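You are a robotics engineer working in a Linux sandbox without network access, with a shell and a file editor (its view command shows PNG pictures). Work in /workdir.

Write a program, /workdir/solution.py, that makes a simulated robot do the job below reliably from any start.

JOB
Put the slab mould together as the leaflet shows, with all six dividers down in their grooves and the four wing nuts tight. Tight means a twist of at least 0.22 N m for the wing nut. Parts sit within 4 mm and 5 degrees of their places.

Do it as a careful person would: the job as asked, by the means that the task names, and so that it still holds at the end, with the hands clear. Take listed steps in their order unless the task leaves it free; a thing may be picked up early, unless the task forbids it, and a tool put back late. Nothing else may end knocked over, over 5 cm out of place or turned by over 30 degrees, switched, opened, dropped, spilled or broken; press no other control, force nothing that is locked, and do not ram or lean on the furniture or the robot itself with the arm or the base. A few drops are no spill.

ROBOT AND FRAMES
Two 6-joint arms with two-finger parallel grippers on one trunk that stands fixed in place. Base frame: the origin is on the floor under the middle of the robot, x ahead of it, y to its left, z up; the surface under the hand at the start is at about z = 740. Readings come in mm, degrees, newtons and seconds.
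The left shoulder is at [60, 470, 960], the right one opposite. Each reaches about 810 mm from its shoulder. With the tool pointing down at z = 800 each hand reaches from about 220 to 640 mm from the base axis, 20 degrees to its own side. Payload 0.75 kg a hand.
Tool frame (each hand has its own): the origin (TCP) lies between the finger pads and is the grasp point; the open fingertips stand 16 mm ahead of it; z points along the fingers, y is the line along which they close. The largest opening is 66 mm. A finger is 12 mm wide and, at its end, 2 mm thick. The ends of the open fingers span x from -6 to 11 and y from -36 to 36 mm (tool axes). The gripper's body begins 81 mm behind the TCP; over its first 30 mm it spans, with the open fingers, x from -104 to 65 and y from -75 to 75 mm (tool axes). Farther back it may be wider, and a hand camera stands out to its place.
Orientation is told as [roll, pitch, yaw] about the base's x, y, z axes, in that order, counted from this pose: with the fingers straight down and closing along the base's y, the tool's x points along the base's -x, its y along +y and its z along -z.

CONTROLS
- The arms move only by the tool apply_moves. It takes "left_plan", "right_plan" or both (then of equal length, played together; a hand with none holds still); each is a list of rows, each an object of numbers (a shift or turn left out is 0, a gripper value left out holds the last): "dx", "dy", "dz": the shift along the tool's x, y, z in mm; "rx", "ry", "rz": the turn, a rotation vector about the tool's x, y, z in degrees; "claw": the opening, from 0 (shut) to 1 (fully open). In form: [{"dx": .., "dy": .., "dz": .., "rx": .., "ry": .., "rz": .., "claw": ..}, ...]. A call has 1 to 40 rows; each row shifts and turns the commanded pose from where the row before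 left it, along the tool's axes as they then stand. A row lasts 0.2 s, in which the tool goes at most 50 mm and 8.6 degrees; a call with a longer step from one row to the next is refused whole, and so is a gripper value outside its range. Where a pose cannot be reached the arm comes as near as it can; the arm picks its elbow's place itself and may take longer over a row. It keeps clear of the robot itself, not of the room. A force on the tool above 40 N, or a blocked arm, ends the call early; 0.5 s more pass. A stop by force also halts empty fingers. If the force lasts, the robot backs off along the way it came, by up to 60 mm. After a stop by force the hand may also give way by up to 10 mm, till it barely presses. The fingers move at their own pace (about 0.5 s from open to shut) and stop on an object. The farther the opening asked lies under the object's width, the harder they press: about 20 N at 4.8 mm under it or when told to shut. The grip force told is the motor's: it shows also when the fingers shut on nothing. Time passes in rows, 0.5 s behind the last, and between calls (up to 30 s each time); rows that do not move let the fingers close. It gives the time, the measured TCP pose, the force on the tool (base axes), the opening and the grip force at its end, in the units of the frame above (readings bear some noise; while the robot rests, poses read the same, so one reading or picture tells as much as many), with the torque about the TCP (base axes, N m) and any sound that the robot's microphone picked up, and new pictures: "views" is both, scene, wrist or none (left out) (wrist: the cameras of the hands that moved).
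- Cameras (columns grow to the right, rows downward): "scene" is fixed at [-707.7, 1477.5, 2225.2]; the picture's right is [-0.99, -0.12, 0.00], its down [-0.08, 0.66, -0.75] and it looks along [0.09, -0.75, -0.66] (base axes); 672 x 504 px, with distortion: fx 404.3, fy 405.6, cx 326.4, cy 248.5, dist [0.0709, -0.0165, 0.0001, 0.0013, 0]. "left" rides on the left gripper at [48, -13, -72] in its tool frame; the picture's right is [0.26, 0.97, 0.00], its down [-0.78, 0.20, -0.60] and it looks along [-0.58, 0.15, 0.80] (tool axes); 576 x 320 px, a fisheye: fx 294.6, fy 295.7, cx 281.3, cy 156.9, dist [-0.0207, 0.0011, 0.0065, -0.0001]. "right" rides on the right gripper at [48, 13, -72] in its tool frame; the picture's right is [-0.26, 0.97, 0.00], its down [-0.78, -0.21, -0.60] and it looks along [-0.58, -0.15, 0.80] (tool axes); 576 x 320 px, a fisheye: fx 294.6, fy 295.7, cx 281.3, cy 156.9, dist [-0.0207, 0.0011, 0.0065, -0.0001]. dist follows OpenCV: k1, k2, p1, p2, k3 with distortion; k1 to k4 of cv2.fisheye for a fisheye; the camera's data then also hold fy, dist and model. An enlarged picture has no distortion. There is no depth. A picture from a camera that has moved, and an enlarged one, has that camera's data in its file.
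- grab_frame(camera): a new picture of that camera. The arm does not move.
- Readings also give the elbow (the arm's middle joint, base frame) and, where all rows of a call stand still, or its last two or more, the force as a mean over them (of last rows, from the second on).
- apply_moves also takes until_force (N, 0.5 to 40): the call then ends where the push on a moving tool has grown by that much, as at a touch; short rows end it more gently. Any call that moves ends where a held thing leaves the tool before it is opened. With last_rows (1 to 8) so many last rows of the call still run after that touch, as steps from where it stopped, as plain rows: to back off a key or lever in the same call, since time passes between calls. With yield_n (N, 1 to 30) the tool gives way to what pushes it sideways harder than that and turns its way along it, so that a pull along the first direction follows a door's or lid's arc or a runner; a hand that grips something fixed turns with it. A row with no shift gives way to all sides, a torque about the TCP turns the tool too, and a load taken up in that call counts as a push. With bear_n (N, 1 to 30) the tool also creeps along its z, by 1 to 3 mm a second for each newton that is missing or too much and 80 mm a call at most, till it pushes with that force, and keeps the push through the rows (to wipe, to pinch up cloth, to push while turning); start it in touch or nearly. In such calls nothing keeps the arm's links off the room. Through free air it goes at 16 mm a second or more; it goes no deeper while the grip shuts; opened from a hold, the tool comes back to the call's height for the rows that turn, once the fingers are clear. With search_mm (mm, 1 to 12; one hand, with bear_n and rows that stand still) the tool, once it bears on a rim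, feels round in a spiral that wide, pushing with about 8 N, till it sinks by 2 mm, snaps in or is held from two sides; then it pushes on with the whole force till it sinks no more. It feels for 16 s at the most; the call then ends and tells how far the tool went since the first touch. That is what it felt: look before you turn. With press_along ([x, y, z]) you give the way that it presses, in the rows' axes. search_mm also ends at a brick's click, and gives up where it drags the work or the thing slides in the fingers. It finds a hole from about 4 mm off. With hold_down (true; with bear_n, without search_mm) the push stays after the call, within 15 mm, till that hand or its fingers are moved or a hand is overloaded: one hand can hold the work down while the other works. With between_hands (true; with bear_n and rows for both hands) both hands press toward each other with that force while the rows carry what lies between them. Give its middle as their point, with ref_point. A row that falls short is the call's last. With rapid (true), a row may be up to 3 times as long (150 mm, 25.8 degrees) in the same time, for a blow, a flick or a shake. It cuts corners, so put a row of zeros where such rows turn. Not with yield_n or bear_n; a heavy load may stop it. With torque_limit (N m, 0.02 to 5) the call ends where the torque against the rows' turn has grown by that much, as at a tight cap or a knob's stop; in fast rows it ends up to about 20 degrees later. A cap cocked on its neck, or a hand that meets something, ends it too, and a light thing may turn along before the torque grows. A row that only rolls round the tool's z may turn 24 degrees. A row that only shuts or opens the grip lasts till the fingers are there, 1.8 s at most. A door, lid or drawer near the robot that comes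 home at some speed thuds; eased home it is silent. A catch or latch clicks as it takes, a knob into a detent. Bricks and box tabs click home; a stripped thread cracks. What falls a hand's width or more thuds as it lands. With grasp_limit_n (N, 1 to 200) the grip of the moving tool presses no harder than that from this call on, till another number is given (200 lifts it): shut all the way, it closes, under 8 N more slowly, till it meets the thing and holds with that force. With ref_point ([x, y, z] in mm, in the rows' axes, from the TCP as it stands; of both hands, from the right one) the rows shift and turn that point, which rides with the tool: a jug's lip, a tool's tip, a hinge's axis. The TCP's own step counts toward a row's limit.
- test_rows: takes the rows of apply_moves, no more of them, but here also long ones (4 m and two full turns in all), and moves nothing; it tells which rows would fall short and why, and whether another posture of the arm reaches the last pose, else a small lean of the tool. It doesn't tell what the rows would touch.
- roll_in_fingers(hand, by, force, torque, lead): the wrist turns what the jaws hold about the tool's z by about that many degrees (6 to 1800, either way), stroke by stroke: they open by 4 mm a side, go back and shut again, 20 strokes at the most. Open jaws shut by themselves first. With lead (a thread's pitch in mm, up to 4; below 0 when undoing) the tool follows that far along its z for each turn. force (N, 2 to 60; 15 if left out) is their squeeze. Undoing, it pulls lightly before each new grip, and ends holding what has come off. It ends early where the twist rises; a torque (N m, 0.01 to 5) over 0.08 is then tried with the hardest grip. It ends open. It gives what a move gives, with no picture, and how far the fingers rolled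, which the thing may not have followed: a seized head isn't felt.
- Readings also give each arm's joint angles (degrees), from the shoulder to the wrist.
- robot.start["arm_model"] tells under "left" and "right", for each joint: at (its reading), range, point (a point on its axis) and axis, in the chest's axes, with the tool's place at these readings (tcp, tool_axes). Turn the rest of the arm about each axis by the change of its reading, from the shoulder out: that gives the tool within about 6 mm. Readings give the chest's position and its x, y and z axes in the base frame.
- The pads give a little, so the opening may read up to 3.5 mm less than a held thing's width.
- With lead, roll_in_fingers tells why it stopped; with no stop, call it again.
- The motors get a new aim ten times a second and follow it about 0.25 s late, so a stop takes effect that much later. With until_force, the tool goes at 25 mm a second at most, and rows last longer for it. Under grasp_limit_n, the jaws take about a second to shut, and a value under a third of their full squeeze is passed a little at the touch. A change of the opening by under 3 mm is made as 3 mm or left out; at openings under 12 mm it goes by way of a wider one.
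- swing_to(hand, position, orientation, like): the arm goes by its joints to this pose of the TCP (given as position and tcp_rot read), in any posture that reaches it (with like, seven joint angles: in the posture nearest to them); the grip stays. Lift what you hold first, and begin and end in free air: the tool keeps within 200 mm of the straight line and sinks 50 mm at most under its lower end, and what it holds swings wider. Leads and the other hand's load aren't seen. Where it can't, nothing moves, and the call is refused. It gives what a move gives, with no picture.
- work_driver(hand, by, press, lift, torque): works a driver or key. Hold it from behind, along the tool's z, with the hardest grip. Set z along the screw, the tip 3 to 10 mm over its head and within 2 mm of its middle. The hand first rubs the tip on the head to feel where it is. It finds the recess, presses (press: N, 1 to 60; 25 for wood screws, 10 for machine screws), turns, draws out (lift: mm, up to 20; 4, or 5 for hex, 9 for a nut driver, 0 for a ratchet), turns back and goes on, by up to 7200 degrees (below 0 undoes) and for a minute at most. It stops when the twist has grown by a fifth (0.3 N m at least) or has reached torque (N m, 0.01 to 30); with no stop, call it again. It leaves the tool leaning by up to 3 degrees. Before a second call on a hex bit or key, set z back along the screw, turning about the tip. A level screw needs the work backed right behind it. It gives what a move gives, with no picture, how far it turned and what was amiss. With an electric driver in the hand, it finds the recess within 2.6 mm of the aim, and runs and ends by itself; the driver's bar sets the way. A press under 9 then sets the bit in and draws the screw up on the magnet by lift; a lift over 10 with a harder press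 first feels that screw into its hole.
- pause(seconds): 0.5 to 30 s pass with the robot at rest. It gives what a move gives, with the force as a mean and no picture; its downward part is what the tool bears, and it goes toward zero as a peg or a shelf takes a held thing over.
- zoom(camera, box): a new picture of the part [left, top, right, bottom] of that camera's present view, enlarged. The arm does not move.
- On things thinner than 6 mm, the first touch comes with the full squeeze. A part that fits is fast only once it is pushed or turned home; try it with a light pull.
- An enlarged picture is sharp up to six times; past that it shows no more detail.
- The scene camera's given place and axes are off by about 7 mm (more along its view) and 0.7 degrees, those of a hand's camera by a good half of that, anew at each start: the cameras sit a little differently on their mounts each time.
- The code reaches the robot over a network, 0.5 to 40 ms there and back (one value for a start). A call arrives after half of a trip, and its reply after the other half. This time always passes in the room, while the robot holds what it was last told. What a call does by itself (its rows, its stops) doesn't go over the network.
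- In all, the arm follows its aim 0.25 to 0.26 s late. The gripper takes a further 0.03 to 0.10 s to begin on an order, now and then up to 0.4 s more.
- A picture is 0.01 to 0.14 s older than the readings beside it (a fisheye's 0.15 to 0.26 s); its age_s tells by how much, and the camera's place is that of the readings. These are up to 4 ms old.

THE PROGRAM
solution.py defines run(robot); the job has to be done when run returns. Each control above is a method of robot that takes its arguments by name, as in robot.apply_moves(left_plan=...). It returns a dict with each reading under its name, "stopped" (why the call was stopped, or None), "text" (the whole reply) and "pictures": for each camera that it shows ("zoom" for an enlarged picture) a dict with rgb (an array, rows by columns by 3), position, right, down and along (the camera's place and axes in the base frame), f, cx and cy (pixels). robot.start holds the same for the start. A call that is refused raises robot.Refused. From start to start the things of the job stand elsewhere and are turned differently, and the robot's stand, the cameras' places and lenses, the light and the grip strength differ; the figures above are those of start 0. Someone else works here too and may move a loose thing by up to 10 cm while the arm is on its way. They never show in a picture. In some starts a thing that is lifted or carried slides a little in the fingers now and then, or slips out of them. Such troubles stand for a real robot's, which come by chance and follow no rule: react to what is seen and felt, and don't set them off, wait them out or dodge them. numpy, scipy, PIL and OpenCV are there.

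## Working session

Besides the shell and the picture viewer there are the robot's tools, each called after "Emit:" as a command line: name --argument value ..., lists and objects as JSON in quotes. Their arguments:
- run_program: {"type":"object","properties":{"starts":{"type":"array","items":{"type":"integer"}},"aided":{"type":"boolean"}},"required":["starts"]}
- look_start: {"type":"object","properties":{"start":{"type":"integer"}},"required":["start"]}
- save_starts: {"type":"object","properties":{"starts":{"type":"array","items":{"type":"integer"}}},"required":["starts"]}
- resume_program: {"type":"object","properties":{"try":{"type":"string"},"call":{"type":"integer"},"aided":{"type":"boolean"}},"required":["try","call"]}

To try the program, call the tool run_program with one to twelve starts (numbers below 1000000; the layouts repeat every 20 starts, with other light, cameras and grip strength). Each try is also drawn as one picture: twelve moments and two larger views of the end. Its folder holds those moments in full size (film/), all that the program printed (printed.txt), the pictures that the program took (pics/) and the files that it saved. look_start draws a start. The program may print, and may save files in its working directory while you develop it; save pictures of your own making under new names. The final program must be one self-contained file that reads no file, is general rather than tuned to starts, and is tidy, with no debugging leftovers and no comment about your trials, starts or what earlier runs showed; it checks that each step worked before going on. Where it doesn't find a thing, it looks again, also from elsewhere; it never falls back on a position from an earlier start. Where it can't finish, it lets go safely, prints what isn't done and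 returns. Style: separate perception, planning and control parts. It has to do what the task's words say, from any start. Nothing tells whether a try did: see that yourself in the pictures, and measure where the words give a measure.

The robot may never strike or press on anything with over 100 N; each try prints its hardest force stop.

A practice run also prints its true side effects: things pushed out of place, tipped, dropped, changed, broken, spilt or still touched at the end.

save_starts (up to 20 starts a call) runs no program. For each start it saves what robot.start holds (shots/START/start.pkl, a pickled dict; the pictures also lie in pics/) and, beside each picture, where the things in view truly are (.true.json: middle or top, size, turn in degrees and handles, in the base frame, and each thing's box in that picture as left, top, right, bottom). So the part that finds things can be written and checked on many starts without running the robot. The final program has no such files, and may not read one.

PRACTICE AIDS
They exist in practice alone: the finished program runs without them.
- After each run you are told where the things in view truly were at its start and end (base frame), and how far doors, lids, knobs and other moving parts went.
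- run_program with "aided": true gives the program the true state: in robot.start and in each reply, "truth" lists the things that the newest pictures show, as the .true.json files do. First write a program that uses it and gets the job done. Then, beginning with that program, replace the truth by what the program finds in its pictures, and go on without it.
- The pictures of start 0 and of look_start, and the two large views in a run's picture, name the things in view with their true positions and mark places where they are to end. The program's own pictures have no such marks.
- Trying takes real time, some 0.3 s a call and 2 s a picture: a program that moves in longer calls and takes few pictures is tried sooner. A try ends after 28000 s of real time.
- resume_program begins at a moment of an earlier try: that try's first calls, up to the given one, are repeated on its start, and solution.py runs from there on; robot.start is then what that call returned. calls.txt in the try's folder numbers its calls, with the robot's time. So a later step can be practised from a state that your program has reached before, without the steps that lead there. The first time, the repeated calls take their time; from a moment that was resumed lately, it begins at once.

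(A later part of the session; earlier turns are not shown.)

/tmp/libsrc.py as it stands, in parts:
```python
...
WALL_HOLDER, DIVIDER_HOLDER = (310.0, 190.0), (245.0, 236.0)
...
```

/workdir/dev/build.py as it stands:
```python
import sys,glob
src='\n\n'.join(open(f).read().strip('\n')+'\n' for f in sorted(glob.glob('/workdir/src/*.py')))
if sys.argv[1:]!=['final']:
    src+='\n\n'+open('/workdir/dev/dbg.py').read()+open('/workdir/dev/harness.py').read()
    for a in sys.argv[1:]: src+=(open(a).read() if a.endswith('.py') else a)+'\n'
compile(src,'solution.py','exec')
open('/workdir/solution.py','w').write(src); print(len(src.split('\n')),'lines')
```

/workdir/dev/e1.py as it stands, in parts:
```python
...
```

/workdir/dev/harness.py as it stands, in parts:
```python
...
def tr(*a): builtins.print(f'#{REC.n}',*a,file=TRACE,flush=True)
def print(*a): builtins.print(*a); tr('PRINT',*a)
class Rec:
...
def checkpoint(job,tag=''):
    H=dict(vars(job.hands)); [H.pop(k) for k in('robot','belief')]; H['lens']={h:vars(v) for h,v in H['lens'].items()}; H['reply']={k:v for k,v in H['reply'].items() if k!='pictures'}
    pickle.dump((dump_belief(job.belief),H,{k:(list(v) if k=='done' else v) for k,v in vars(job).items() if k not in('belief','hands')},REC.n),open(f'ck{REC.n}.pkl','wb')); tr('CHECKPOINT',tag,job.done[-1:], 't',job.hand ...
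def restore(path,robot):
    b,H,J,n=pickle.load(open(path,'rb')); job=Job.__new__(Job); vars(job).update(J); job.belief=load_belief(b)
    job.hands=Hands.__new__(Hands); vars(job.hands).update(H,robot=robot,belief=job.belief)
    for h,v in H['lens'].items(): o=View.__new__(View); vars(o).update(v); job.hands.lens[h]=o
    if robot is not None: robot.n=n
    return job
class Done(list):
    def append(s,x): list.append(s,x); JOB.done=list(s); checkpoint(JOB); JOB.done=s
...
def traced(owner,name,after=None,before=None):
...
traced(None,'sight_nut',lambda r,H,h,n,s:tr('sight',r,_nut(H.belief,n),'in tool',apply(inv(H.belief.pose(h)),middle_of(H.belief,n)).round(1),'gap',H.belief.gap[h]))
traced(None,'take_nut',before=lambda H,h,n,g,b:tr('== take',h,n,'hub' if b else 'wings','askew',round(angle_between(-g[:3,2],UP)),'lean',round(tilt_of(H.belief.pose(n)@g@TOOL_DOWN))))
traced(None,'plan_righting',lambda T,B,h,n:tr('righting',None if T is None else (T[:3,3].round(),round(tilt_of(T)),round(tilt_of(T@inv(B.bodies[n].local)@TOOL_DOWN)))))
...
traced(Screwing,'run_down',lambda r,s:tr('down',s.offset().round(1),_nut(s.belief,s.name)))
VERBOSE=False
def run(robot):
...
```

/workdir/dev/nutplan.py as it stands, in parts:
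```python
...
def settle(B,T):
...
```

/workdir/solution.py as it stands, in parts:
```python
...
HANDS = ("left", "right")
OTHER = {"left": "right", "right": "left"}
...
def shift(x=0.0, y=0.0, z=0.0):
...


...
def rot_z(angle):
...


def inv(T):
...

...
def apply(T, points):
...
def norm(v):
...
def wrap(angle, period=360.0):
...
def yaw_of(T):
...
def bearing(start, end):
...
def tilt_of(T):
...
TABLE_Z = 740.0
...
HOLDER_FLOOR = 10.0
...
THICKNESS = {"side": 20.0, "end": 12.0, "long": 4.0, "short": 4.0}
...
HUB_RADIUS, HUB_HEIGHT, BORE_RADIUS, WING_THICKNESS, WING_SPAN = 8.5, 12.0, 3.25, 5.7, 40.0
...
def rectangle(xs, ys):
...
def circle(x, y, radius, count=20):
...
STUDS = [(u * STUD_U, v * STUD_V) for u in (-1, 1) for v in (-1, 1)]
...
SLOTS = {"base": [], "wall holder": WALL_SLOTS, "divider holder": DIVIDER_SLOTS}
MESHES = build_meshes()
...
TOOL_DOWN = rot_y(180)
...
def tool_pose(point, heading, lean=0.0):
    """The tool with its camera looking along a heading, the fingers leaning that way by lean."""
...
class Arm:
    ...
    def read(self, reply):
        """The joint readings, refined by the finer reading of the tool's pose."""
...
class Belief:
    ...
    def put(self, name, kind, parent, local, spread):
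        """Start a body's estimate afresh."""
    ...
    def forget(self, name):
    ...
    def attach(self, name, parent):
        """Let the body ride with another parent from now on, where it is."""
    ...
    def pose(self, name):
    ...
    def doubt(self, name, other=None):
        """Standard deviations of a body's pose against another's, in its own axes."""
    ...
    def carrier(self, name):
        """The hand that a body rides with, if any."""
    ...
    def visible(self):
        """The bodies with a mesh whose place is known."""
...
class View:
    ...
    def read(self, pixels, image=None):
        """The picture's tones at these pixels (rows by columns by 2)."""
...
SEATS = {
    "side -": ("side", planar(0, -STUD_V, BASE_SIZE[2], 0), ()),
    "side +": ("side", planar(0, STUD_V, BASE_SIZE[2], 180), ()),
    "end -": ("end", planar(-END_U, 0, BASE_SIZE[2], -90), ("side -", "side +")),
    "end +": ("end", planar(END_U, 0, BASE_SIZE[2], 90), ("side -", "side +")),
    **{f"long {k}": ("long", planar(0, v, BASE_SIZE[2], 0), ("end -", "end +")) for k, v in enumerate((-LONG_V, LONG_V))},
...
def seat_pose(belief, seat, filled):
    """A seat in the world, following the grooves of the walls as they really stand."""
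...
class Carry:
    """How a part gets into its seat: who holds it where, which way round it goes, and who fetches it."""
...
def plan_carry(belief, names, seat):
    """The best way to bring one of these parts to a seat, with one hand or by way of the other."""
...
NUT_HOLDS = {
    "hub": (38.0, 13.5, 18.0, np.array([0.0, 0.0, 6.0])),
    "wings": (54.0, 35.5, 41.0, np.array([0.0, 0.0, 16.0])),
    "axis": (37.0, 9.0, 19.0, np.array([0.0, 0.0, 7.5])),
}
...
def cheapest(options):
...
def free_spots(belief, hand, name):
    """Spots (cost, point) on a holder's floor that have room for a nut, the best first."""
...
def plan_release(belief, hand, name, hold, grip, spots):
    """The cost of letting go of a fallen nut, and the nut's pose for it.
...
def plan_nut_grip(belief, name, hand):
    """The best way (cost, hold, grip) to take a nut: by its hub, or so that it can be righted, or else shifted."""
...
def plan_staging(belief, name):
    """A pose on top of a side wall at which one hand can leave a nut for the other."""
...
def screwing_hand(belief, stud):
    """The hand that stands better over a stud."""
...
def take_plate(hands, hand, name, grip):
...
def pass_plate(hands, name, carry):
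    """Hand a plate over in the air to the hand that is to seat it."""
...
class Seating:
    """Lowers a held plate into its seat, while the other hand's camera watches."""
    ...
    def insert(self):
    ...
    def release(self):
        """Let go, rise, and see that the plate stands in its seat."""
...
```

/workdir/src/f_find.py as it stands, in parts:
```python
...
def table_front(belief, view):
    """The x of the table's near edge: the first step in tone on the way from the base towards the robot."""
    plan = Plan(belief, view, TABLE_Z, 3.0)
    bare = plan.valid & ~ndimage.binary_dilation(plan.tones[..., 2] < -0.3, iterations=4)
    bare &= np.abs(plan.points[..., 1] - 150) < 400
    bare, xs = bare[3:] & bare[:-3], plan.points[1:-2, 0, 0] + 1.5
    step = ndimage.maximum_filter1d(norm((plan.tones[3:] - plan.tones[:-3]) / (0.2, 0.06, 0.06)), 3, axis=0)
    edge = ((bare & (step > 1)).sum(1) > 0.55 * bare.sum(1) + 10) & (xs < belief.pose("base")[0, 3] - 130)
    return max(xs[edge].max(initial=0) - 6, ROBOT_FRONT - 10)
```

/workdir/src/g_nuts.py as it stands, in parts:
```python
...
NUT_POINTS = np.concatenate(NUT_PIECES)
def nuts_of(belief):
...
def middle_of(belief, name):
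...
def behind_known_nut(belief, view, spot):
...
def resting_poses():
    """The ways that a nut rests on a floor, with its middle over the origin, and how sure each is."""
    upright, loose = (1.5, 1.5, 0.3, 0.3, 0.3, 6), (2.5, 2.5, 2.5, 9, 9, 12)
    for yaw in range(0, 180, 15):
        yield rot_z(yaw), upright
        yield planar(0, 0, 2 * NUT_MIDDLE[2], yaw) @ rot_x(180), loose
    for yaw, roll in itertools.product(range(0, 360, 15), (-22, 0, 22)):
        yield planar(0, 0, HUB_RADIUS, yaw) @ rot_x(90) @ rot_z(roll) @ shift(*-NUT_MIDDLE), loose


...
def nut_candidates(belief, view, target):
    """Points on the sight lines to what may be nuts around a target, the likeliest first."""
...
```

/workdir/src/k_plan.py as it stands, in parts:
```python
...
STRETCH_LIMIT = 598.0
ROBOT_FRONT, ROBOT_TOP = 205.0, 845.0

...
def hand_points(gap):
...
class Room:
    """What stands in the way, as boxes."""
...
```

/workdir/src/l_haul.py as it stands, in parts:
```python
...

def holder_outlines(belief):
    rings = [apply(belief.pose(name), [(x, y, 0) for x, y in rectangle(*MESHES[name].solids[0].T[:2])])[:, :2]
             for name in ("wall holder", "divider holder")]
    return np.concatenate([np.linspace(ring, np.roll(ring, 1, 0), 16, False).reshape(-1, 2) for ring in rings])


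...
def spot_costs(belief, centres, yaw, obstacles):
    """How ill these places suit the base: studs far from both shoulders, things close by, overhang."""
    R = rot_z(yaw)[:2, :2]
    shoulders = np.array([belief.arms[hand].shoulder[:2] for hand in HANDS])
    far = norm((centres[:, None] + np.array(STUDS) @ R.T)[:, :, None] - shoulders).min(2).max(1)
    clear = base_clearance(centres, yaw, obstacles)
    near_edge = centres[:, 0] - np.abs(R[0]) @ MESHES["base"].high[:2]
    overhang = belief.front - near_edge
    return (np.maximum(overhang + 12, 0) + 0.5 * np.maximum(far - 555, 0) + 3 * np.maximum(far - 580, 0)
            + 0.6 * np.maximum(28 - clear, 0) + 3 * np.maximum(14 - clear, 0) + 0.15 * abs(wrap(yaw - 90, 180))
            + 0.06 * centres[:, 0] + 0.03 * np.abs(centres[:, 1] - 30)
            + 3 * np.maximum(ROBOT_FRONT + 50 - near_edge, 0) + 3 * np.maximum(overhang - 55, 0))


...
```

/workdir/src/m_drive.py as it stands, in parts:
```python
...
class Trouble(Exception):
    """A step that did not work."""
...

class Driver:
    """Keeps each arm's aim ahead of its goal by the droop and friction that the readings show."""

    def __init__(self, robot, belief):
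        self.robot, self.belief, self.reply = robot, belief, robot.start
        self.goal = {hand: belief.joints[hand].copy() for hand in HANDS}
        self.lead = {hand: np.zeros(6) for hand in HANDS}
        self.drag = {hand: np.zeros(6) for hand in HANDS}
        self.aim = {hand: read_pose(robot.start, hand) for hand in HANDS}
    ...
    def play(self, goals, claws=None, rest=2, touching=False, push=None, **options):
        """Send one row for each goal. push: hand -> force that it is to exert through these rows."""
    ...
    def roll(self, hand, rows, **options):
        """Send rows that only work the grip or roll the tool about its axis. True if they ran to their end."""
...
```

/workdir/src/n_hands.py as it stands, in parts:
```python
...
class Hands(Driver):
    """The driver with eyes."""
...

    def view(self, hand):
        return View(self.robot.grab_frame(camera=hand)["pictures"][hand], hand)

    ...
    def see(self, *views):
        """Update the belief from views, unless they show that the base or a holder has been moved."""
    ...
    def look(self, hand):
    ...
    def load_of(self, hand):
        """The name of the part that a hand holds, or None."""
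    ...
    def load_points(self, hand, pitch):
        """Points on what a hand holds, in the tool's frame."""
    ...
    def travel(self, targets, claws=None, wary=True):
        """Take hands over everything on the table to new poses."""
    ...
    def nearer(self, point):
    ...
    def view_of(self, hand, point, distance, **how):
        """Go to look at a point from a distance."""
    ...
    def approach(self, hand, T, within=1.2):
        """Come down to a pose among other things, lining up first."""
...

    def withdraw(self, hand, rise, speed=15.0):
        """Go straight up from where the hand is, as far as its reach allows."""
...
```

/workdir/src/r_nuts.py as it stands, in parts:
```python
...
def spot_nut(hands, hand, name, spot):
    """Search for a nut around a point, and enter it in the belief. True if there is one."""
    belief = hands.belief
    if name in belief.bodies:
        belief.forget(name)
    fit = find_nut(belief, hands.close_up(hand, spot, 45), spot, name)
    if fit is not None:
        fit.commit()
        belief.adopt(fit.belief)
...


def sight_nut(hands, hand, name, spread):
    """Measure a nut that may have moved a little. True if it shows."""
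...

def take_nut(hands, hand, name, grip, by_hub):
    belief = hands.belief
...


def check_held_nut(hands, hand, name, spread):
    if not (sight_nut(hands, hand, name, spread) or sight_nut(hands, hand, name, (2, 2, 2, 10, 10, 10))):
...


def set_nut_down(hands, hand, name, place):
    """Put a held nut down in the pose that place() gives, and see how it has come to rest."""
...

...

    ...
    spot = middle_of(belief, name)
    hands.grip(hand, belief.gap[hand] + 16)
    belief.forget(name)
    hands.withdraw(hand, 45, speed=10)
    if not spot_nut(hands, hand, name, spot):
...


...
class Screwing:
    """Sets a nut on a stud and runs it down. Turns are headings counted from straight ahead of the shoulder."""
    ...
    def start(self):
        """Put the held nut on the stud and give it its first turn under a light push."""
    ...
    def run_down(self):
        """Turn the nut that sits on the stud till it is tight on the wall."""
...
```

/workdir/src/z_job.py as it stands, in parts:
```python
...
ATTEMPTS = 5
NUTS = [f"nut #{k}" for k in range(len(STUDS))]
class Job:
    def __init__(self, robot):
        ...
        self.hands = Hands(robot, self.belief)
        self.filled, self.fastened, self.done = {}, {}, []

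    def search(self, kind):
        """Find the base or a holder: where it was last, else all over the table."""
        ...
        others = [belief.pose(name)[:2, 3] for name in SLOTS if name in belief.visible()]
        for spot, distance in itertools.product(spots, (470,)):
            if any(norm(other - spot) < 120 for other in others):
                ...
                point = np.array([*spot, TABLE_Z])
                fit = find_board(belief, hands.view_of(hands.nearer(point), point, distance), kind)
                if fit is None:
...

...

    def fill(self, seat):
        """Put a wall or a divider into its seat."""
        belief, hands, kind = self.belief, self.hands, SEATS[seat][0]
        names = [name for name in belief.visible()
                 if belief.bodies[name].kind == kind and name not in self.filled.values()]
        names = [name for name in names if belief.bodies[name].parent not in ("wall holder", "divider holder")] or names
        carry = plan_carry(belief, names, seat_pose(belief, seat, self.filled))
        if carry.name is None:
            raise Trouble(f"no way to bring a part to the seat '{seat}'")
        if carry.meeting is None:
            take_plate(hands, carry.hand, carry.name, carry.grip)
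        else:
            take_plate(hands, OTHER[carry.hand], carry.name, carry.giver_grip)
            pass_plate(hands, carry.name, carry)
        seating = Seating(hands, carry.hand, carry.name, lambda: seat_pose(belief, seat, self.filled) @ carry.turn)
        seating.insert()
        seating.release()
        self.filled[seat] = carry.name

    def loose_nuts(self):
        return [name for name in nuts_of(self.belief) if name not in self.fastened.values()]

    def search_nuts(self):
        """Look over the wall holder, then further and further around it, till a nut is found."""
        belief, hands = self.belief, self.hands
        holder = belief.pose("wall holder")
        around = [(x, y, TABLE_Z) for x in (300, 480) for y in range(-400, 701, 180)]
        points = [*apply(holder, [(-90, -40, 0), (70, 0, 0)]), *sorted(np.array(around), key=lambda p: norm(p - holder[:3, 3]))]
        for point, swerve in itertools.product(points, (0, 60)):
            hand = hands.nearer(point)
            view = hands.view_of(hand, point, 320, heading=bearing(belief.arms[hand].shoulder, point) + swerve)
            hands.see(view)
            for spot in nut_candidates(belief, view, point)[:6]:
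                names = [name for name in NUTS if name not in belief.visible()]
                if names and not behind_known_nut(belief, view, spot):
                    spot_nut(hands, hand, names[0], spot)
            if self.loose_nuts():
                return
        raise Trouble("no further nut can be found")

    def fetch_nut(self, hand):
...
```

```bash
cd /workdir; python3 - <<'EOF'
import re
s=open('src/r_nuts.py').read()
i=s.index('def take_nut'); j=s.index('def check_held_nut')
s=s[:i]+'''def inspect_nut(hands, name):
    """Look closely at a fallen nut from two sides, as one view leaves its height and roll in doubt."""
    belief = hands.belief
    hand = hands.nearer(middle_of(belief, name))
    for swerve, spread in ((-55, (2.5, 2.5, 2.5, 5, 5, 8)), (55, np.full(6, 0.2))):
        point = middle_of(belief, name)
        hands.see(hands.view_of(hand, point, 215, heading=bearing(belief.arms[hand].shoulder, point) + swerve,
                                leans=(0, -8, 8, -16, 16, 24)))
        if not sight_nut(hands, hand, name, spread) and not spot_nut(hands, hand, name, point):
            raise Trouble(f"the {name} is not where it was")


def take_nut(hands, hand, name, hold, grip):
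    belief = hands.belief
    opening, least, most, middle = NUT_HOLDS[hold]
    spread = np.array((0.8, 0.8, 0.1, 0, 0, 2) if hold == "hub" else (0.6, 0.6, 0.6, 1.5, 1.5, 3))
    hands.travel({hand: shift(z=45) @ belief.pose(name) @ grip}, {hand: opening})
    hands.look(hand)
    if not sight_nut(hands, hand, name, spread):
        spot_nut(hands, hand, name, middle_of(belief, name))
        raise Trouble(f"the {name} is not as it was")
    hands.approach(hand, belief.pose(name) @ grip, 1.0)
    if not (sight_nut(hands, hand, name, spread / 2) or sight_nut(hands, hand, name, 2 * spread)):
        belief.forget(name)
        raise Trouble(f"the {name} was pushed aside")
    hands.settle(hand, belief.pose(name) @ grip, 1.0, upright=0.9)
    if not least < hands.grip(hand, 0) < most:
        hands.grip(hand, opening)
        belief.forget(name)
        raise Trouble(f"the {hand} hand did not get hold of the {name}")
    local = inv(belief.pose(hand)) @ belief.pose(name)
    local = shift(y=-apply(local, middle)[1]) @ local
    belief.put(name, "nut", hand, local @ rot_z(180 * (local[0, 0] > 0)), np.zeros(6))
    hands.withdraw(hand, 30, speed=10)
    check_held_nut(hands, hand, name, (0.7, 0.3, 0.4, 1.5, 1.5, 3) if hold == "hub" else (1.2, 1.2, 1.5, 4, 4, 5))


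'''+s[j:]
s=s.replace('''    hands.grip(hand, belief.gap[hand] + 16)
    belief.forget(name)
''','''    belief.forget(name)
    hands.grip(hand, max(belief.gap[hand] + 14, 36))
''')
open('src/r_nuts.py','w').write(s)

s=open('src/k_plan.py').read()
s=s.replace('ROBOT_FRONT, ROBOT_TOP = 205.0, 845.0','ROBOT_FRONT, ROBOT_TOP = 186.0, 835.0')
open('src/k_plan.py','w').write(s)
s=open('src/l_haul.py').read()
s=s.replace('ROBOT_FRONT + 50','ROBOT_FRONT + 69')
s=s.replace('''def holder_outlines(belief):
    rings = [apply(belief.pose(name), [(x, y, 0) for x, y in rectangle(*MESHES[name].solids[0].T[:2])])[:, :2]
             for name in ("wall holder", "divider holder")]
    return np.concatenate([np.linspace(ring, np.roll(ring, 1, 0), 16, False).reshape(-1, 2) for ring in rings])
''','''def obstacle_outlines(belief):
    """Points around the holders and the nuts."""
    rings = [apply(belief.pose(name), [(x, y, 0) for x, y in rectangle(*MESHES[name].solids[0].T[:2])])[:, :2]
             for name in ("wall holder", "divider holder")]
    return np.concatenate([np.linspace(ring, np.roll(ring, 1, 0), 16, False).reshape(-1, 2) for ring in rings]
                          + [circle(*middle_of(belief, name)[:2], 20, 8) for name in nuts_of(belief)])
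''').replace('holder_outlines(belief)','obstacle_outlines(belief)')
open('src/l_haul.py','w').write(s)
s=open('src/f_find.py').read()
s=s.replace('ROBOT_FRONT - 10)','ROBOT_FRONT + 9)')
open('src/f_find.py','w').write(s)
s=open('src/g_nuts.py').read()
s=s.replace('(2.5, 2.5, 2.5, 9, 9, 12)','(3, 3, 3, 9, 9, 12)')
open('src/g_nuts.py','w').write(s)

s=open('src/m_drive.py').read()
s=s.replace('''class Driver:''','''class Dropped(Trouble):
    """A part that has left the fingers."""

    def __init__(self, name):
        super().__init__(f"the {name} has slipped out of the hand")
        self.name = name


class Driver:''')
open('src/m_drive.py','w').write(s)

s=open('src/n_hands.py').read()
s=s.replace('''    def view(self, hand):''','''    def play(self, *rows, **how):
        """Move, and make sure that the hands still hold their parts."""
        done = super().play(*rows, **how)
        for hand in HANDS:
            name = self.load_of(hand)
            if name and self.belief.gap[hand] < 0.35 * THICKNESS.get(self.belief.bodies[name].kind, HUB_HEIGHT):
                self.belief.attach(name, None)
                self.belief.forget(name)
                raise Dropped(name)
        return done

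    def view(self, hand):''')
s=s.replace('''    def withdraw(self''','''    def retreat(self, hand):
        """Lift a hand, with the part that it holds, out from among the things. An empty one opens first."""
        if not self.load_of(hand) and self.belief.gap[hand] < 22:
            self.grip(hand, self.belief.gap[hand] + 14)
        points = np.r_[hand_points(self.belief.gap[hand]), self.load_points(hand, 16)]
        rise = Room(self.belief).tops.max() + 16 - apply(self.belief.pose(hand), points)[:, 2].min()
        if rise > 0:
            self.withdraw(hand, rise, speed=10)

    def withdraw(self''')
open('src/n_hands.py','w').write(s)

s=open('src/z_job.py').read()
s=s.replace('''        self.filled, self.fastened, self.done = {}, {}, []
''','''        self.filled, self.fastened, self.done, self.carry = {}, {}, [], None
''')
s=s.replace('''        for spot, distance in itertools.product(spots, (470,)):''','''        for spot in spots:''').replace("hands.nearer(point), point, distance), kind)","hands.nearer(point), point, 470), kind)")
i=s.index('    def fill(self')
s=s[:i]+'''    def fill(self, seat):
        """Put a wall or a divider into its seat."""
        belief, hands, kind = self.belief, self.hands, SEATS[seat][0]
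        if not any(hands.load_of(hand) for hand in HANDS):
            names = [name for name in belief.visible()
                     if belief.bodies[name].kind == kind and name not in self.filled.values()]
            names = [name for name in names if not SLOTS.get(belief.bodies[name].parent)] or names
            if not names:
                raise Trouble(f"no part for the seat '{seat}' is in sight")
            self.carry = carry = plan_carry(belief, names, seat_pose(belief, seat, self.filled))
            if carry.name is None:
                raise Trouble(f"no way to bring a part to the seat '{seat}'")
            if carry.meeting is None:
                take_plate(hands, carry.hand, carry.name, carry.grip)
            else:
                take_plate(hands, OTHER[carry.hand], carry.name, carry.giver_grip)
        carry = self.carry
        if belief.carrier(carry.name) != carry.hand:
            pass_plate(hands, carry.name, carry)
        seating = Seating(hands, carry.hand, carry.name, lambda: seat_pose(belief, seat, self.filled) @ carry.turn)
        seating.insert()
        seating.release()
        self.filled[seat] = carry.name

    def loose_nuts(self):
        return [name for name in nuts_of(self.belief) if name not in self.fastened.values()]

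    def search_nuts(self, wanted, places=None):
        """Look over the wall holder, then further and further around it, till so many loose nuts are known."""
        belief, hands = self.belief, self.hands
        holder = belief.pose("wall holder")
        around = np.array([(x, y, TABLE_Z) for x in (300, 480) for y in range(-400, 701, 180)])
        points = [*apply(holder, [(-100, -45, 0), (40, -90, 0), (20, 90, 0)]),
                  *sorted(around, key=lambda point: norm(point - holder[:3, 3]))]
        for point, swerve in itertools.product(points[:places], (0, 60)):
            if len(self.loose_nuts()) >= wanted:
                return
            hand = hands.nearer(point)
            view = hands.view_of(hand, point, 320, heading=bearing(belief.arms[hand].shoulder, point) + swerve)
            hands.see(view)
            for spot in nut_candidates(belief, view, point)[:6]:
                names = [name for name in NUTS if name not in belief.visible()]
                if names and not behind_known_nut(belief, view, spot):
                    spot_nut(hands, hand, names[0], spot)

    def fallen_nuts(self):
        return [name for name in self.loose_nuts() if tilt_of(self.belief.pose(name)) > 45]

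    def right_nut(self, name):
        """Stand a fallen nut up on a holder, or lay it there so that this can be done next. False if it can't be had."""
        belief, hands = self.belief, self.hands
        inspect_nut(hands, name)
        if name not in self.fallen_nuts():
            return True
        cost, hold, grip, hand = cheapest((*plan_nut_grip(belief, name, hand), hand) for hand in HANDS)
        if cost == np.inf:
            return False
        spots = free_spots(belief, hand, name)
        place = plan_release(belief, hand, name, hold, grip, spots)[1]
        take_nut(hands, hand, name, hold, grip)
        _, place = cheapest([plan_release(belief, hand, name, hold, inv(belief.bodies[name].local), spots),
                             (1e6, place @ grip @ belief.bodies[name].local)])
        set_nut_down(hands, hand, name, lambda: place)
        return True

    def gather_nuts(self):
        """Find the nuts, and take those that have rolled off the holder out of the base's way."""
        self.search_nuts(len(NUTS), 3)
        for name in self.fallen_nuts():
            if middle_of(self.belief, name)[2] < TABLE_Z + HOLDER_FLOOR + 6:
                self.right_nut(name)

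    def stand_nuts_up(self):
        self.search_nuts(len(NUTS))
        for _ in range(4):
            for name in self.fallen_nuts():
                self.right_nut(name)

    def fetch_nut(self, hand):
        """Get a nut into a hand by its hub, righting it and passing it on as needed."""
        belief, hands = self.belief, self.hands
        for _ in range(8):
            self.search_nuts(1)
            upright = [name for name in self.loose_nuts() if name not in self.fallen_nuts()]
            cost, taker, name, grip = cheapest(
                [(cost + 40 * (taker != hand), taker, name, grip) for name, taker in itertools.product(upright, HANDS)
                 for cost, _, grip in [plan_nut_grip(belief, name, taker)]] + [(np.inf, None, None, None)])
            if cost == np.inf:
                if not any(self.right_nut(name) for name in self.fallen_nuts()):
                    raise Trouble("no further nut can be found and reached")
                continue
            take_nut(hands, taker, name, "hub", grip)
            if taker == hand:
                return
            stage = plan_staging(belief, name)
            if stage is None:
                raise Trouble("no place to pass a nut on")
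            heading = bearing(belief.arms[taker].shoulder, stage[:3, 3])
            local = inv(belief.pose("base")) @ stage @ rot_z(180 * (abs(wrap(yaw_of(stage) - heading)) > 90))
            set_nut_down(hands, taker, name, lambda: belief.pose("base") @ local)
        raise Trouble("no nut could be made ready")

    def fasten(self, stud):
        """Screw a nut down on a stud."""
        hands, hand = self.hands, screwing_hand(self.belief, stud)
        if stud not in self.fastened:
            self.fetch_nut(hand)
            name = hands.load_of(hand)
            Screwing(hands, hand, name, stud).start()
            self.fastened[stud] = name
        Screwing(hands, hand, self.fastened[stud], stud).run_down()

    def lay_nuts_aside(self):
        """Put down a nut that a hand is left with."""
        belief = self.belief
        for hand in HANDS:
            name = self.hands.load_of(hand)
            if name in NUTS:
                spot, grip = free_spots(belief, hand, name)[0][1], inv(belief.bodies[name].local)
                T = tool_pose((0, 0, 0), bearing(belief.arms[hand].shoulder, spot)) @ inv(grip)
                T = shift(*spot - (*T[:2, 3], apply(T, NUT_POINTS)[:, 2].min())) @ T
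                set_nut_down(self.hands, hand, name, lambda: T)

    def recover(self, trouble):
        """After a step that failed: get the hands out, and find what has been moved."""
        for hand in HANDS:
            self.hands.retreat(hand)
        if isinstance(trouble, Moved) and trouble.name in SLOTS:
            self.search(trouble.name)
        self.lay_nuts_aside()

    def steps(self):
        return ([("the survey", self.survey, ()), ("gathering the nuts", self.gather_nuts, ()),
                 ("placing the base", self.place_base, ())]
                + [(seat, self.fill, (seat,)) for seat in SEATS] + [("standing the nuts up", self.stand_nuts_up, ())]
                + [(f"nut {k + 1}", self.fasten, (STUDS[index],)) for k, index in enumerate((0, 3, 1, 2))]
                + [("clearing the hands", self.hands.park, HANDS)])

    def attempt(self, label, step, arguments):
        """Do a step, recovering from troubles and trying again. True if it is done."""
        trouble = None
        for _ in range(ATTEMPTS):
            try:
                if trouble is not None:
                    self.recover(trouble)
                step(*arguments)
                return True
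            except Trouble as new:
                trouble = new
                print(f"{label}: {trouble}")
        return False

    def work(self):
        for label, step, arguments in self.steps():
            if label not in self.done:
                if not self.attempt(label, step, arguments):
                    return
                self.done.append(label)


def run(robot):
    Job(robot).work()
'''
open('src/z_job.py','w').write(s)

s=open('dev/harness.py').read()
s=re.sub(r"traced\(None,'plan_righting'.*\n","""traced(None,'set_nut_down',before=lambda H,h,n,p:tr('set down',p()[:3,3].round(),'tilt',round(tilt_of(p())),'lean',round(tilt_of(p()@inv(H.belief.bodies[n].local)@TOOL_DOWN))))
traced(Job,'right_nut',lambda r,j,n:tr('right_nut',r,n))
""",s)
s=s.replace("""before=lambda H,h,n,g,b:tr('== take',h,n,'hub' if b else 'wings',""","""before=lambda H,h,n,b,g:tr('== take',h,n,b,""")
s=s.replace("def print(*a): builtins.print(*a); tr('PRINT',*a)","def print(*a): builtins.print(f'#{REC.n}',*a); tr('PRINT',*a)")
s=s.replace("vars(job).update(J);","vars(job).update({'carry':None,**J});")
s=s.replace("(list(v) if k=='done' else v)","(list(v) if k=='done' else vars(v) if isinstance(v,Carry) else v)")
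s=s.replace("    job.hands=Hands.__new__","    if job.carry: job.carry=Carry(**job.carry)\n    job.hands=Hands.__new__")
s=s.replace("VERBOSE=False","""traced(Job,'recover',before=lambda j,t:checkpoint(j,'trouble'))
VERBOSE=False""")
open('dev/harness.py','w').write(s)
EOF
python3 dev/build.py dev/e1.py; python3 -c "
import os; os.chdir('/tmp'); import runpy; runpy.run_path('/workdir/solution.py')"
(python3 dev/nutplan.py 0 1 2 3 4 5 6 7 > /tmp/a.txt 2>&1 &  python3 dev/nutplan.py 8 10 11 12 13 14 18 > /tmp/b.txt 2>&1; wait); cat /tmp/a.txt /tmp/b.txt | sed 's/\.0,/,/g; s/\[[ -][-0-9. ]*\] [0-9.]*s//g' | cut -c1-150
```

```text
2827 lines
0 [273, 242, 758.0] roll 0 dz 0.5 | early - | bare wings c31 ask 66 lean 24 -> c18 tilt 22 [53. 32.] 1.2s
0 [273, 242, 758.0] roll 0 dz 0.5 | early - | bare wings c4 ask 50 lean 40 -> c4 tilt 6 [51. 30.] 1.2s
1 [422, 277, 750.0] roll 20 dz 0.5 | early wings c40 ask 36 lean 45 -> c11 tilt 2  | bare wings c30 ask 36 lean 45 -> c1 tilt 2 
2 [320, 378, 758.0] roll 0 dz 0.5 | early - | bare wings c17 ask 58 lean 32 -> c9 tilt 14 
2 [320, 378, 758.0] roll 0 dz 0.5 | early - | bare wings c10 ask 58 lean 32 -> c10 tilt 14 
2 [311, 311, 750.0] roll 23 dz 0.0 | early NONE | bare axis c65 ask 90 lean 7 -> c63 tilt 90 
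3 [328, 345, 758.0] roll 0 dz 0.5 | early - | bare axis c61 ask 90 lean 0 -> c61 tilt 90 [51. 21.] 1.1s
3 [328, 345, 758.0] roll 0 dz 0.5 | early - | bare wings c25 ask 54 lean 36 -> c7 tilt 10 [51. 14.] 1.1s
3 [269, 325, 750.0] roll 20 dz -0.5 | early axis c105 ask 90 lean 1 -> c74 tilt 90  | bare axis c93 ask 90 lean 1 -> c61 tilt 90 [51. 21.] 1.1s
3 [269, 325, 750.0] roll 20 dz -0.5 | early axis c89 ask 90 lean 1 -> c86 tilt 90  | bare axis c64 ask 90 lean 1 -> c61 tilt 90 [52.  9.] 1.1s
4 [516, 380, 751.0] roll 1 dz 1.0 | early NONE | bare axis c62 ask 90 lean 15 -> c61 tilt 90 
4 [416, 478, 758.0] roll 0 dz 0.5 | early - | bare wings c5 ask 54 lean 36 -> c5 tilt 10 
4 [416, 478, 758.0] roll 0 dz 0.5 | early - | bare wings c5 ask 50 lean 40 -> c4 tilt 6 
4 [360, 466, 758.0] roll 0 dz 0.5 | early - | bare wings c10 ask 58 lean 32 -> c9 tilt 14 
4 [360, 466, 758.0] roll 0 dz 0.5 | early - | bare wings c8 ask 58 lean 32 -> c8 tilt 14 
5 [361, 446, 758.0] roll 0 dz 0.5 | early - | bare wings c5 ask 50 lean 40 -> c4 tilt 6 
5 [361, 446, 758.0] roll 0 dz 0.5 | early - | bare wings c3 ask 50 lean 40 -> c3 tilt 6 
6 [280, 345, 758.0] roll 15 dz 0.5 | early - | bare wings c41 ask 66 lean 24 -> c21 tilt 22 
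6 [280, 345, 758.0] roll 15 dz 0.5 | early - | bare wings c22 ask 50 lean 41 -> c6 tilt 6 
6 [280, 345, 758.0] roll 15 dz 0.5 | early - | bare axis c64 ask 90 lean 0 -> c64 tilt 90 
6 [280, 345, 758.0] roll 15 dz 0.5 | early - | bare wings c24 ask 50 lean 41 -> c6 tilt 6 
7 [359, 229, 750.0] roll 21 dz -0.5 | early axis c71 ask 90 lean 2 -> c71 tilt 90  | bare axis c60 ask 90 lean 2 -> c60 tilt 90 
7 [359, 229, 750.0] roll 21 dz -0.5 | early axis c71 ask 90 lean 2 -> c71 tilt 90  | bare axis c60 ask 90 lean 2 -> c60 tilt 90 
8 [357, 342, 758.0] roll 0 dz 0.5 | early - | bare wings c5 ask 50 lean 40 -> c5 tilt 6 
8 [357, 342, 758.0] roll 0 dz 0.5 | early - | bare wings c5 ask 50 lean 40 -> c5 tilt 6 
8 [341, 266, 751.0] roll 0 dz 0.0 | early wings c19 ask 53 lean 24 -> c19 tilt 9  | bare wings c2 ask 45 lean 32 -> c2 tilt 1 
8 [295, 356, 750.0] roll 19 dz -0.5 | early axis c131 ask 90 lean 8 -> c79 tilt 90  | bare axis c62 ask 90 lean 2 -> c62 tilt 90 
8 [295, 356, 750.0] roll 19 dz -0.5 | early NONE | bare axis c63 ask 90 lean 8 -> c62 tilt 90 
10 [375, 288, 758.0] roll 0 dz 0.5 | early - | bare wings c7 ask 54 lean 36 -> c7 tilt 10 
10 [375, 288, 758.0] roll 0 dz 0.5 | early - | bare wings c20 ask 66 lean 24 -> c20 tilt 22 
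11 [308, 474, 758.0] roll 15 dz 0.5 | early - | bare wings c35 ask 58 lean 32 -> c10 tilt 14 
11 [308, 474, 758.0] roll 15 dz 0.5 | early - | bare wings c35 ask 58 lean 32 -> c10 tilt 14 
11 [308, 474, 758.0] roll 15 dz 0.5 | early - | bare axis c63 ask 90 lean 8 -> c61 tilt 90 
11 [308, 474, 758.0] roll 15 dz 0.5 | early - | bare axis c63 ask 90 lean 8 -> c61 tilt 90 
11 [342, 415, 749.0] roll 19 dz 1.0 | early axis c89 ask 90 lean 7 -> c78 tilt 90  | bare axis c73 ask 90 lean 7 -> c62 tilt 90 
12 [337, 397, 758.0] roll 0 dz 0.5 | early - | bare wings c11 ask 46 lean 44 -> c2 tilt 2 
12 [337, 397, 758.0] roll 0 dz 0.5 | early - | bare wings c4 ask 50 lean 40 -> c4 tilt 6 
12 [463, 524, 751.0] roll 0 dz 0.0 | early wings c75 ask 76 lean 0 -> c71 tilt 92  | bare wings c1 ask 44 lean 32 -> c1 tilt 0 
12 [312, 326, 749.0] roll 19 dz 1.0 | early wings c34 ask 59 lean 24 -> c19 tilt 15  | bare wings c13 ask 47 lean 36 -> c3 tilt 4 
13 [280, 267, 749.0] roll 20 dz 0.5 | early axis c94 ask 90 lean 17 -> c89 tilt 90  | bare axis c66 ask 90 lean 17 -> c62 tilt 90 
13 [280, 267, 749.0] roll 20 dz 1.0 | early axis c72 ask 90 lean 6 -> c72 tilt 90  | bare axis c62 ask 90 lean 6 -> c62 tilt 90 
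14 [460, 256, 748.0] roll 0 dz 0.5 | early wings c22 ask 58 lean 32 -> c21 tilt 14  | bare wings c11 ask 58 lean 32 -> c11 tilt 14 [52. 63.] 1.2s
14 [460, 256, 748.0] roll 0 dz 0.5 | early axis c73 ask 90 lean 0 -> c73 tilt 90  | bare wings c11 ask 58 lean 32 -> c11 tilt 14 [50. 61.] 1.3s
14 [314, 308, 758.0] roll 0 dz 0.5 | early - | bare wings c24 ask 66 lean 24 -> c19 tilt 22 [53. 63.] 1.2s
14 [314, 308, 758.0] roll 0 dz 0.5 | early - | bare wings c11 ask 58 lean 32 -> c11 tilt 14 [50. 61.] 1.3s
18 [365, 228, 758.0] roll 0 dz 0.5 | early - | bare axis c60 ask 90 lean 0 -> c60 tilt 90 
18 [365, 228, 758.0] roll 0 dz 0.5 | early - | bare wings c16 ask 50 lean 40 -> c3 tilt 6 
```

```bash
cd /workdir; python3 - <<'EOF'
s=open('src/z_job.py').read()
s=s.replace('''            if middle_of(self.belief, name)[2] < TABLE_Z + HOLDER_FLOOR + 6:
''','''            _, y, z = apply(inv(self.belief.pose("wall holder")), middle_of(self.belief, name))
            if z < HOLDER_FLOOR + 6 and y < -0.3 * WALL_HOLDER[1]:
''')
open('src/z_job.py','w').write(s)
EOF
python3 dev/build.py dev/e1.py
```

```text
2828 lines
```

Emit:
run_program --starts '[3]' --aided true

```text
start 3: the program ran to its end; ended at 5 s after 35 calls; force stops 0; side effects: none; picture: runs/024_start3/film.png
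truly, at the start (base frame, mm): slab mould base middle [465.0, 113.0, 780.0], turned -91.0 degrees; mould side middle [414.0, 487.0, 775.0], turned -5.0 degrees; mould end middle [461.0, 387.0, 775.0], turned -5.0 degrees; long divider middle [412.0, -98.0, 775.0], turned -3.0 degrees; mould side middle [410.0, 437.0, 775.0], turned -5.0 degrees; mould end middle [457.0, 343.0, 775.0], turned -5.0 degrees; long divider middle [410.0, -138.0, 775.0], turned -3.0 degrees; short divider middle [407.0, -178.0, 775.0], turned -3.0 degrees; short divider middle [405.0, -218.0, 775.0], turned -3.0 degrees; short divider middle [403.0, -258.0, 775.0], turned -3.0 degrees; short divider middle [400.0, -298.0, 775.0], turned -3.0 degrees; wing nut middle [338.0, 399.0, 762.0], turned -5.0 degrees; wing nut middle [328.0, 345.0, 758.0], turned -105.0 degrees; wing nut middle [282.0, 403.0, 762.0], turned -5.0 degrees; wing nut middle [269.0, 325.0, 750.0], turned 87.0 degrees; divider holder middle [406.0, -198.0, 752.0], turned -93.0 degrees
truly, at the end (base frame, mm): slab mould base middle [465.0, 113.0, 780.0], turned -91.0 degrees; mould side middle [414.0, 487.0, 775.0], turned -5.0 degrees; mould end middle [461.0, 387.0, 775.0], turned -5.0 degrees; long divider middle [412.0, -98.0, 775.0], turned -3.0 degrees; mould side middle [410.0, 437.0, 775.0], turned -5.0 degrees; mould end middle [457.0, 343.0, 775.0], turned -5.0 degrees; long divider middle [410.0, -138.0, 775.0], turned -3.0 degrees; short divider middle [407.0, -178.0, 775.0], turned -3.0 degrees; short divider middle [405.0, -218.0, 775.0], turned -3.0 degrees; short divider middle [403.0, -258.0, 775.0], turned -3.0 degrees; short divider middle [400.0, -298.0, 775.0], turned -3.0 degrees; wing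 nut middle [338.0, 399.0, 762.0], turned -5.0 degrees; wing nut middle [328.0, 345.0, 758.0], turned -105.0 degrees; wing nut middle [282.0, 403.0, 762.0], turned -5.0 degrees; wing nut middle [269.0, 325.0, 750.0], turned 87.0 degrees; wall holder middle [408.0, 417.0, 752.0], turned -95.0 degrees
uns/024_start3 calls 35 pics 0 real 4 cpu 0 done 0
```

```bash
cd /workdir; grep -v '!!' runs/024_start3/trace.txt | grep -v "   fit" | cut -c1-150
```

```text
#4 -90 300 46 ['every row is in reach']
#5 -90 280 26 ['every row is in reach']
#6 -90 270 16 ['every row is in reach']
#7 -90 260 6 ['every row is in reach']
#8 -90 250 5 ['every row is in reach']
#9 -90 240 5 ["left hand would fall short: row 2 (row 2: the arm would meet the robot's body; short by 4.0 mm and 0.0 degrees; no clear posture reache
#10 -90 230 5 ["left hand would fall short: row 2 (row 2: the arm would meet the robot's body; short by 45.0 mm and 0.0 degrees; no clear posture reac
#11 -90 220 5 ["left hand would fall short: row 2 (row 2: the arm would meet the robot's body; short by 68.0 mm and 0.0 degrees; no clear posture reac
#12 0 300 55 ['every row is in reach']
#13 0 280 35 ['every row is in reach']
#14 0 270 25 ['every row is in reach']
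#15 0 260 15 ['every row is in reach']
#16 0 250 5 ['every row is in reach']
#17 0 240 -5 ['every row is in reach']
#18 0 230 -6 ["left hand would fall short: row 2 (row 2: the arm would meet the robot's body; short by 7.0 mm and 0.0 degrees; no clear posture reache
#19 0 220 -6 ["left hand would fall short: row 2 (row 2: the arm would meet the robot's body; short by 9.0 mm and 0.0 degrees; no clear posture reache
#20 -30 300 47 ['every row is in reach']
#21 -30 280 27 ['every row is in reach']
#22 -30 270 17 ['every row is in reach']
#23 -30 260 7 ['every row is in reach']
#24 -30 250 -3 ['every row is in reach']
#25 -30 240 -6 ['every row is in reach']
#26 -30 230 -6 ['every row is in reach']
#27 -30 220 -6 ["left hand would fall short: row 2 (row 2: the arm would meet the robot's body; short by 41.0 mm and 0.0 degrees; no clear posture rea
#28 170 300 21 ['left hand would fall short: row 1, 2 (row 1: joint 6 at its end (1 is at the shoulder); short by 21.0 mm and 21.0 degrees; another po
#29 170 280 21 ['left hand would fall short: row 1, 2 (row 1: joint 6 at its end (1 is at the shoulder); short by 23.0 mm and 23.0 degrees; another po
#30 170 270 21 ['left hand would fall short: row 1, 2 (row 1: joint 6 at its end (1 is at the shoulder); short by 24.0 mm and 24.0 degrees; another po
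#31 170 260 21 ['left hand would fall short: row 1, 2 (row 1: joint 6 at its end (1 is at the shoulder); short by 25.0 mm and 25.0 degrees; another po
#32 170 250 21 ['left hand would fall short: row 1, 2 (row 1: joint 6 at its end (1 is at the shoulder); short by 26.0 mm and 26.0 degrees; another po
#33 170 240 21 ['left hand would fall short: row 1, 2 (row 1: joint 6 at its end (1 is at the shoulder); short by 28.0 mm and 26.0 degrees; another po
#34 170 230 15 ['left hand would fall short: row 1, 2 (row 1: joint 6 at its end (1 is at the shoulder); short by 29.0 mm and 27.0 degrees; another po
#35 170 220 5 ['left hand would fall short: row 1, 2 (row 1: joint 6 at its end (1 is at the shoulder); short by 30.0 mm and 29.0 degrees; another pos
```

```bash
cd /workdir; wc -l src/*; ls dev; ls runs | tail -20
```

```text
   126 src/a_common.py
   233 src/b_shapes.py
    97 src/c_arm.py
   180 src/d_belief.py
   224 src/e_vision.py
   123 src/f_find.py
   125 src/g_nuts.py
   133 src/k_plan.py
   138 src/l_grips.py
    95 src/l_haul.py
   159 src/l_nuts.py
   165 src/m_drive.py
   146 src/n_hands.py
    44 src/p_haul.py
   170 src/q_plates.py
   252 src/r_nuts.py
   236 src/z_job.py
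  2646 total
base0.py
build.py
cal1.py
dbg.py
e1.py
geo.py
geo2.py
harness.py
layouts.pkl
lib.py
logs.py
map.py
mont.py
n0.py
n1.py
n2.py
n3.py
n4.py
nutplan.py
top.py
x0.py
x1.py
x2.py
x3.py
x4.py
013_start11
013_start12
013_start13
013_start14
013_start15
013_start16
013_start17
013_start18
013_start19
014_start0
015_start0
016_start0
017_start0
018_start0
019_start0
020_start0
021_start0
022_start0
023_start3
024_start3
```

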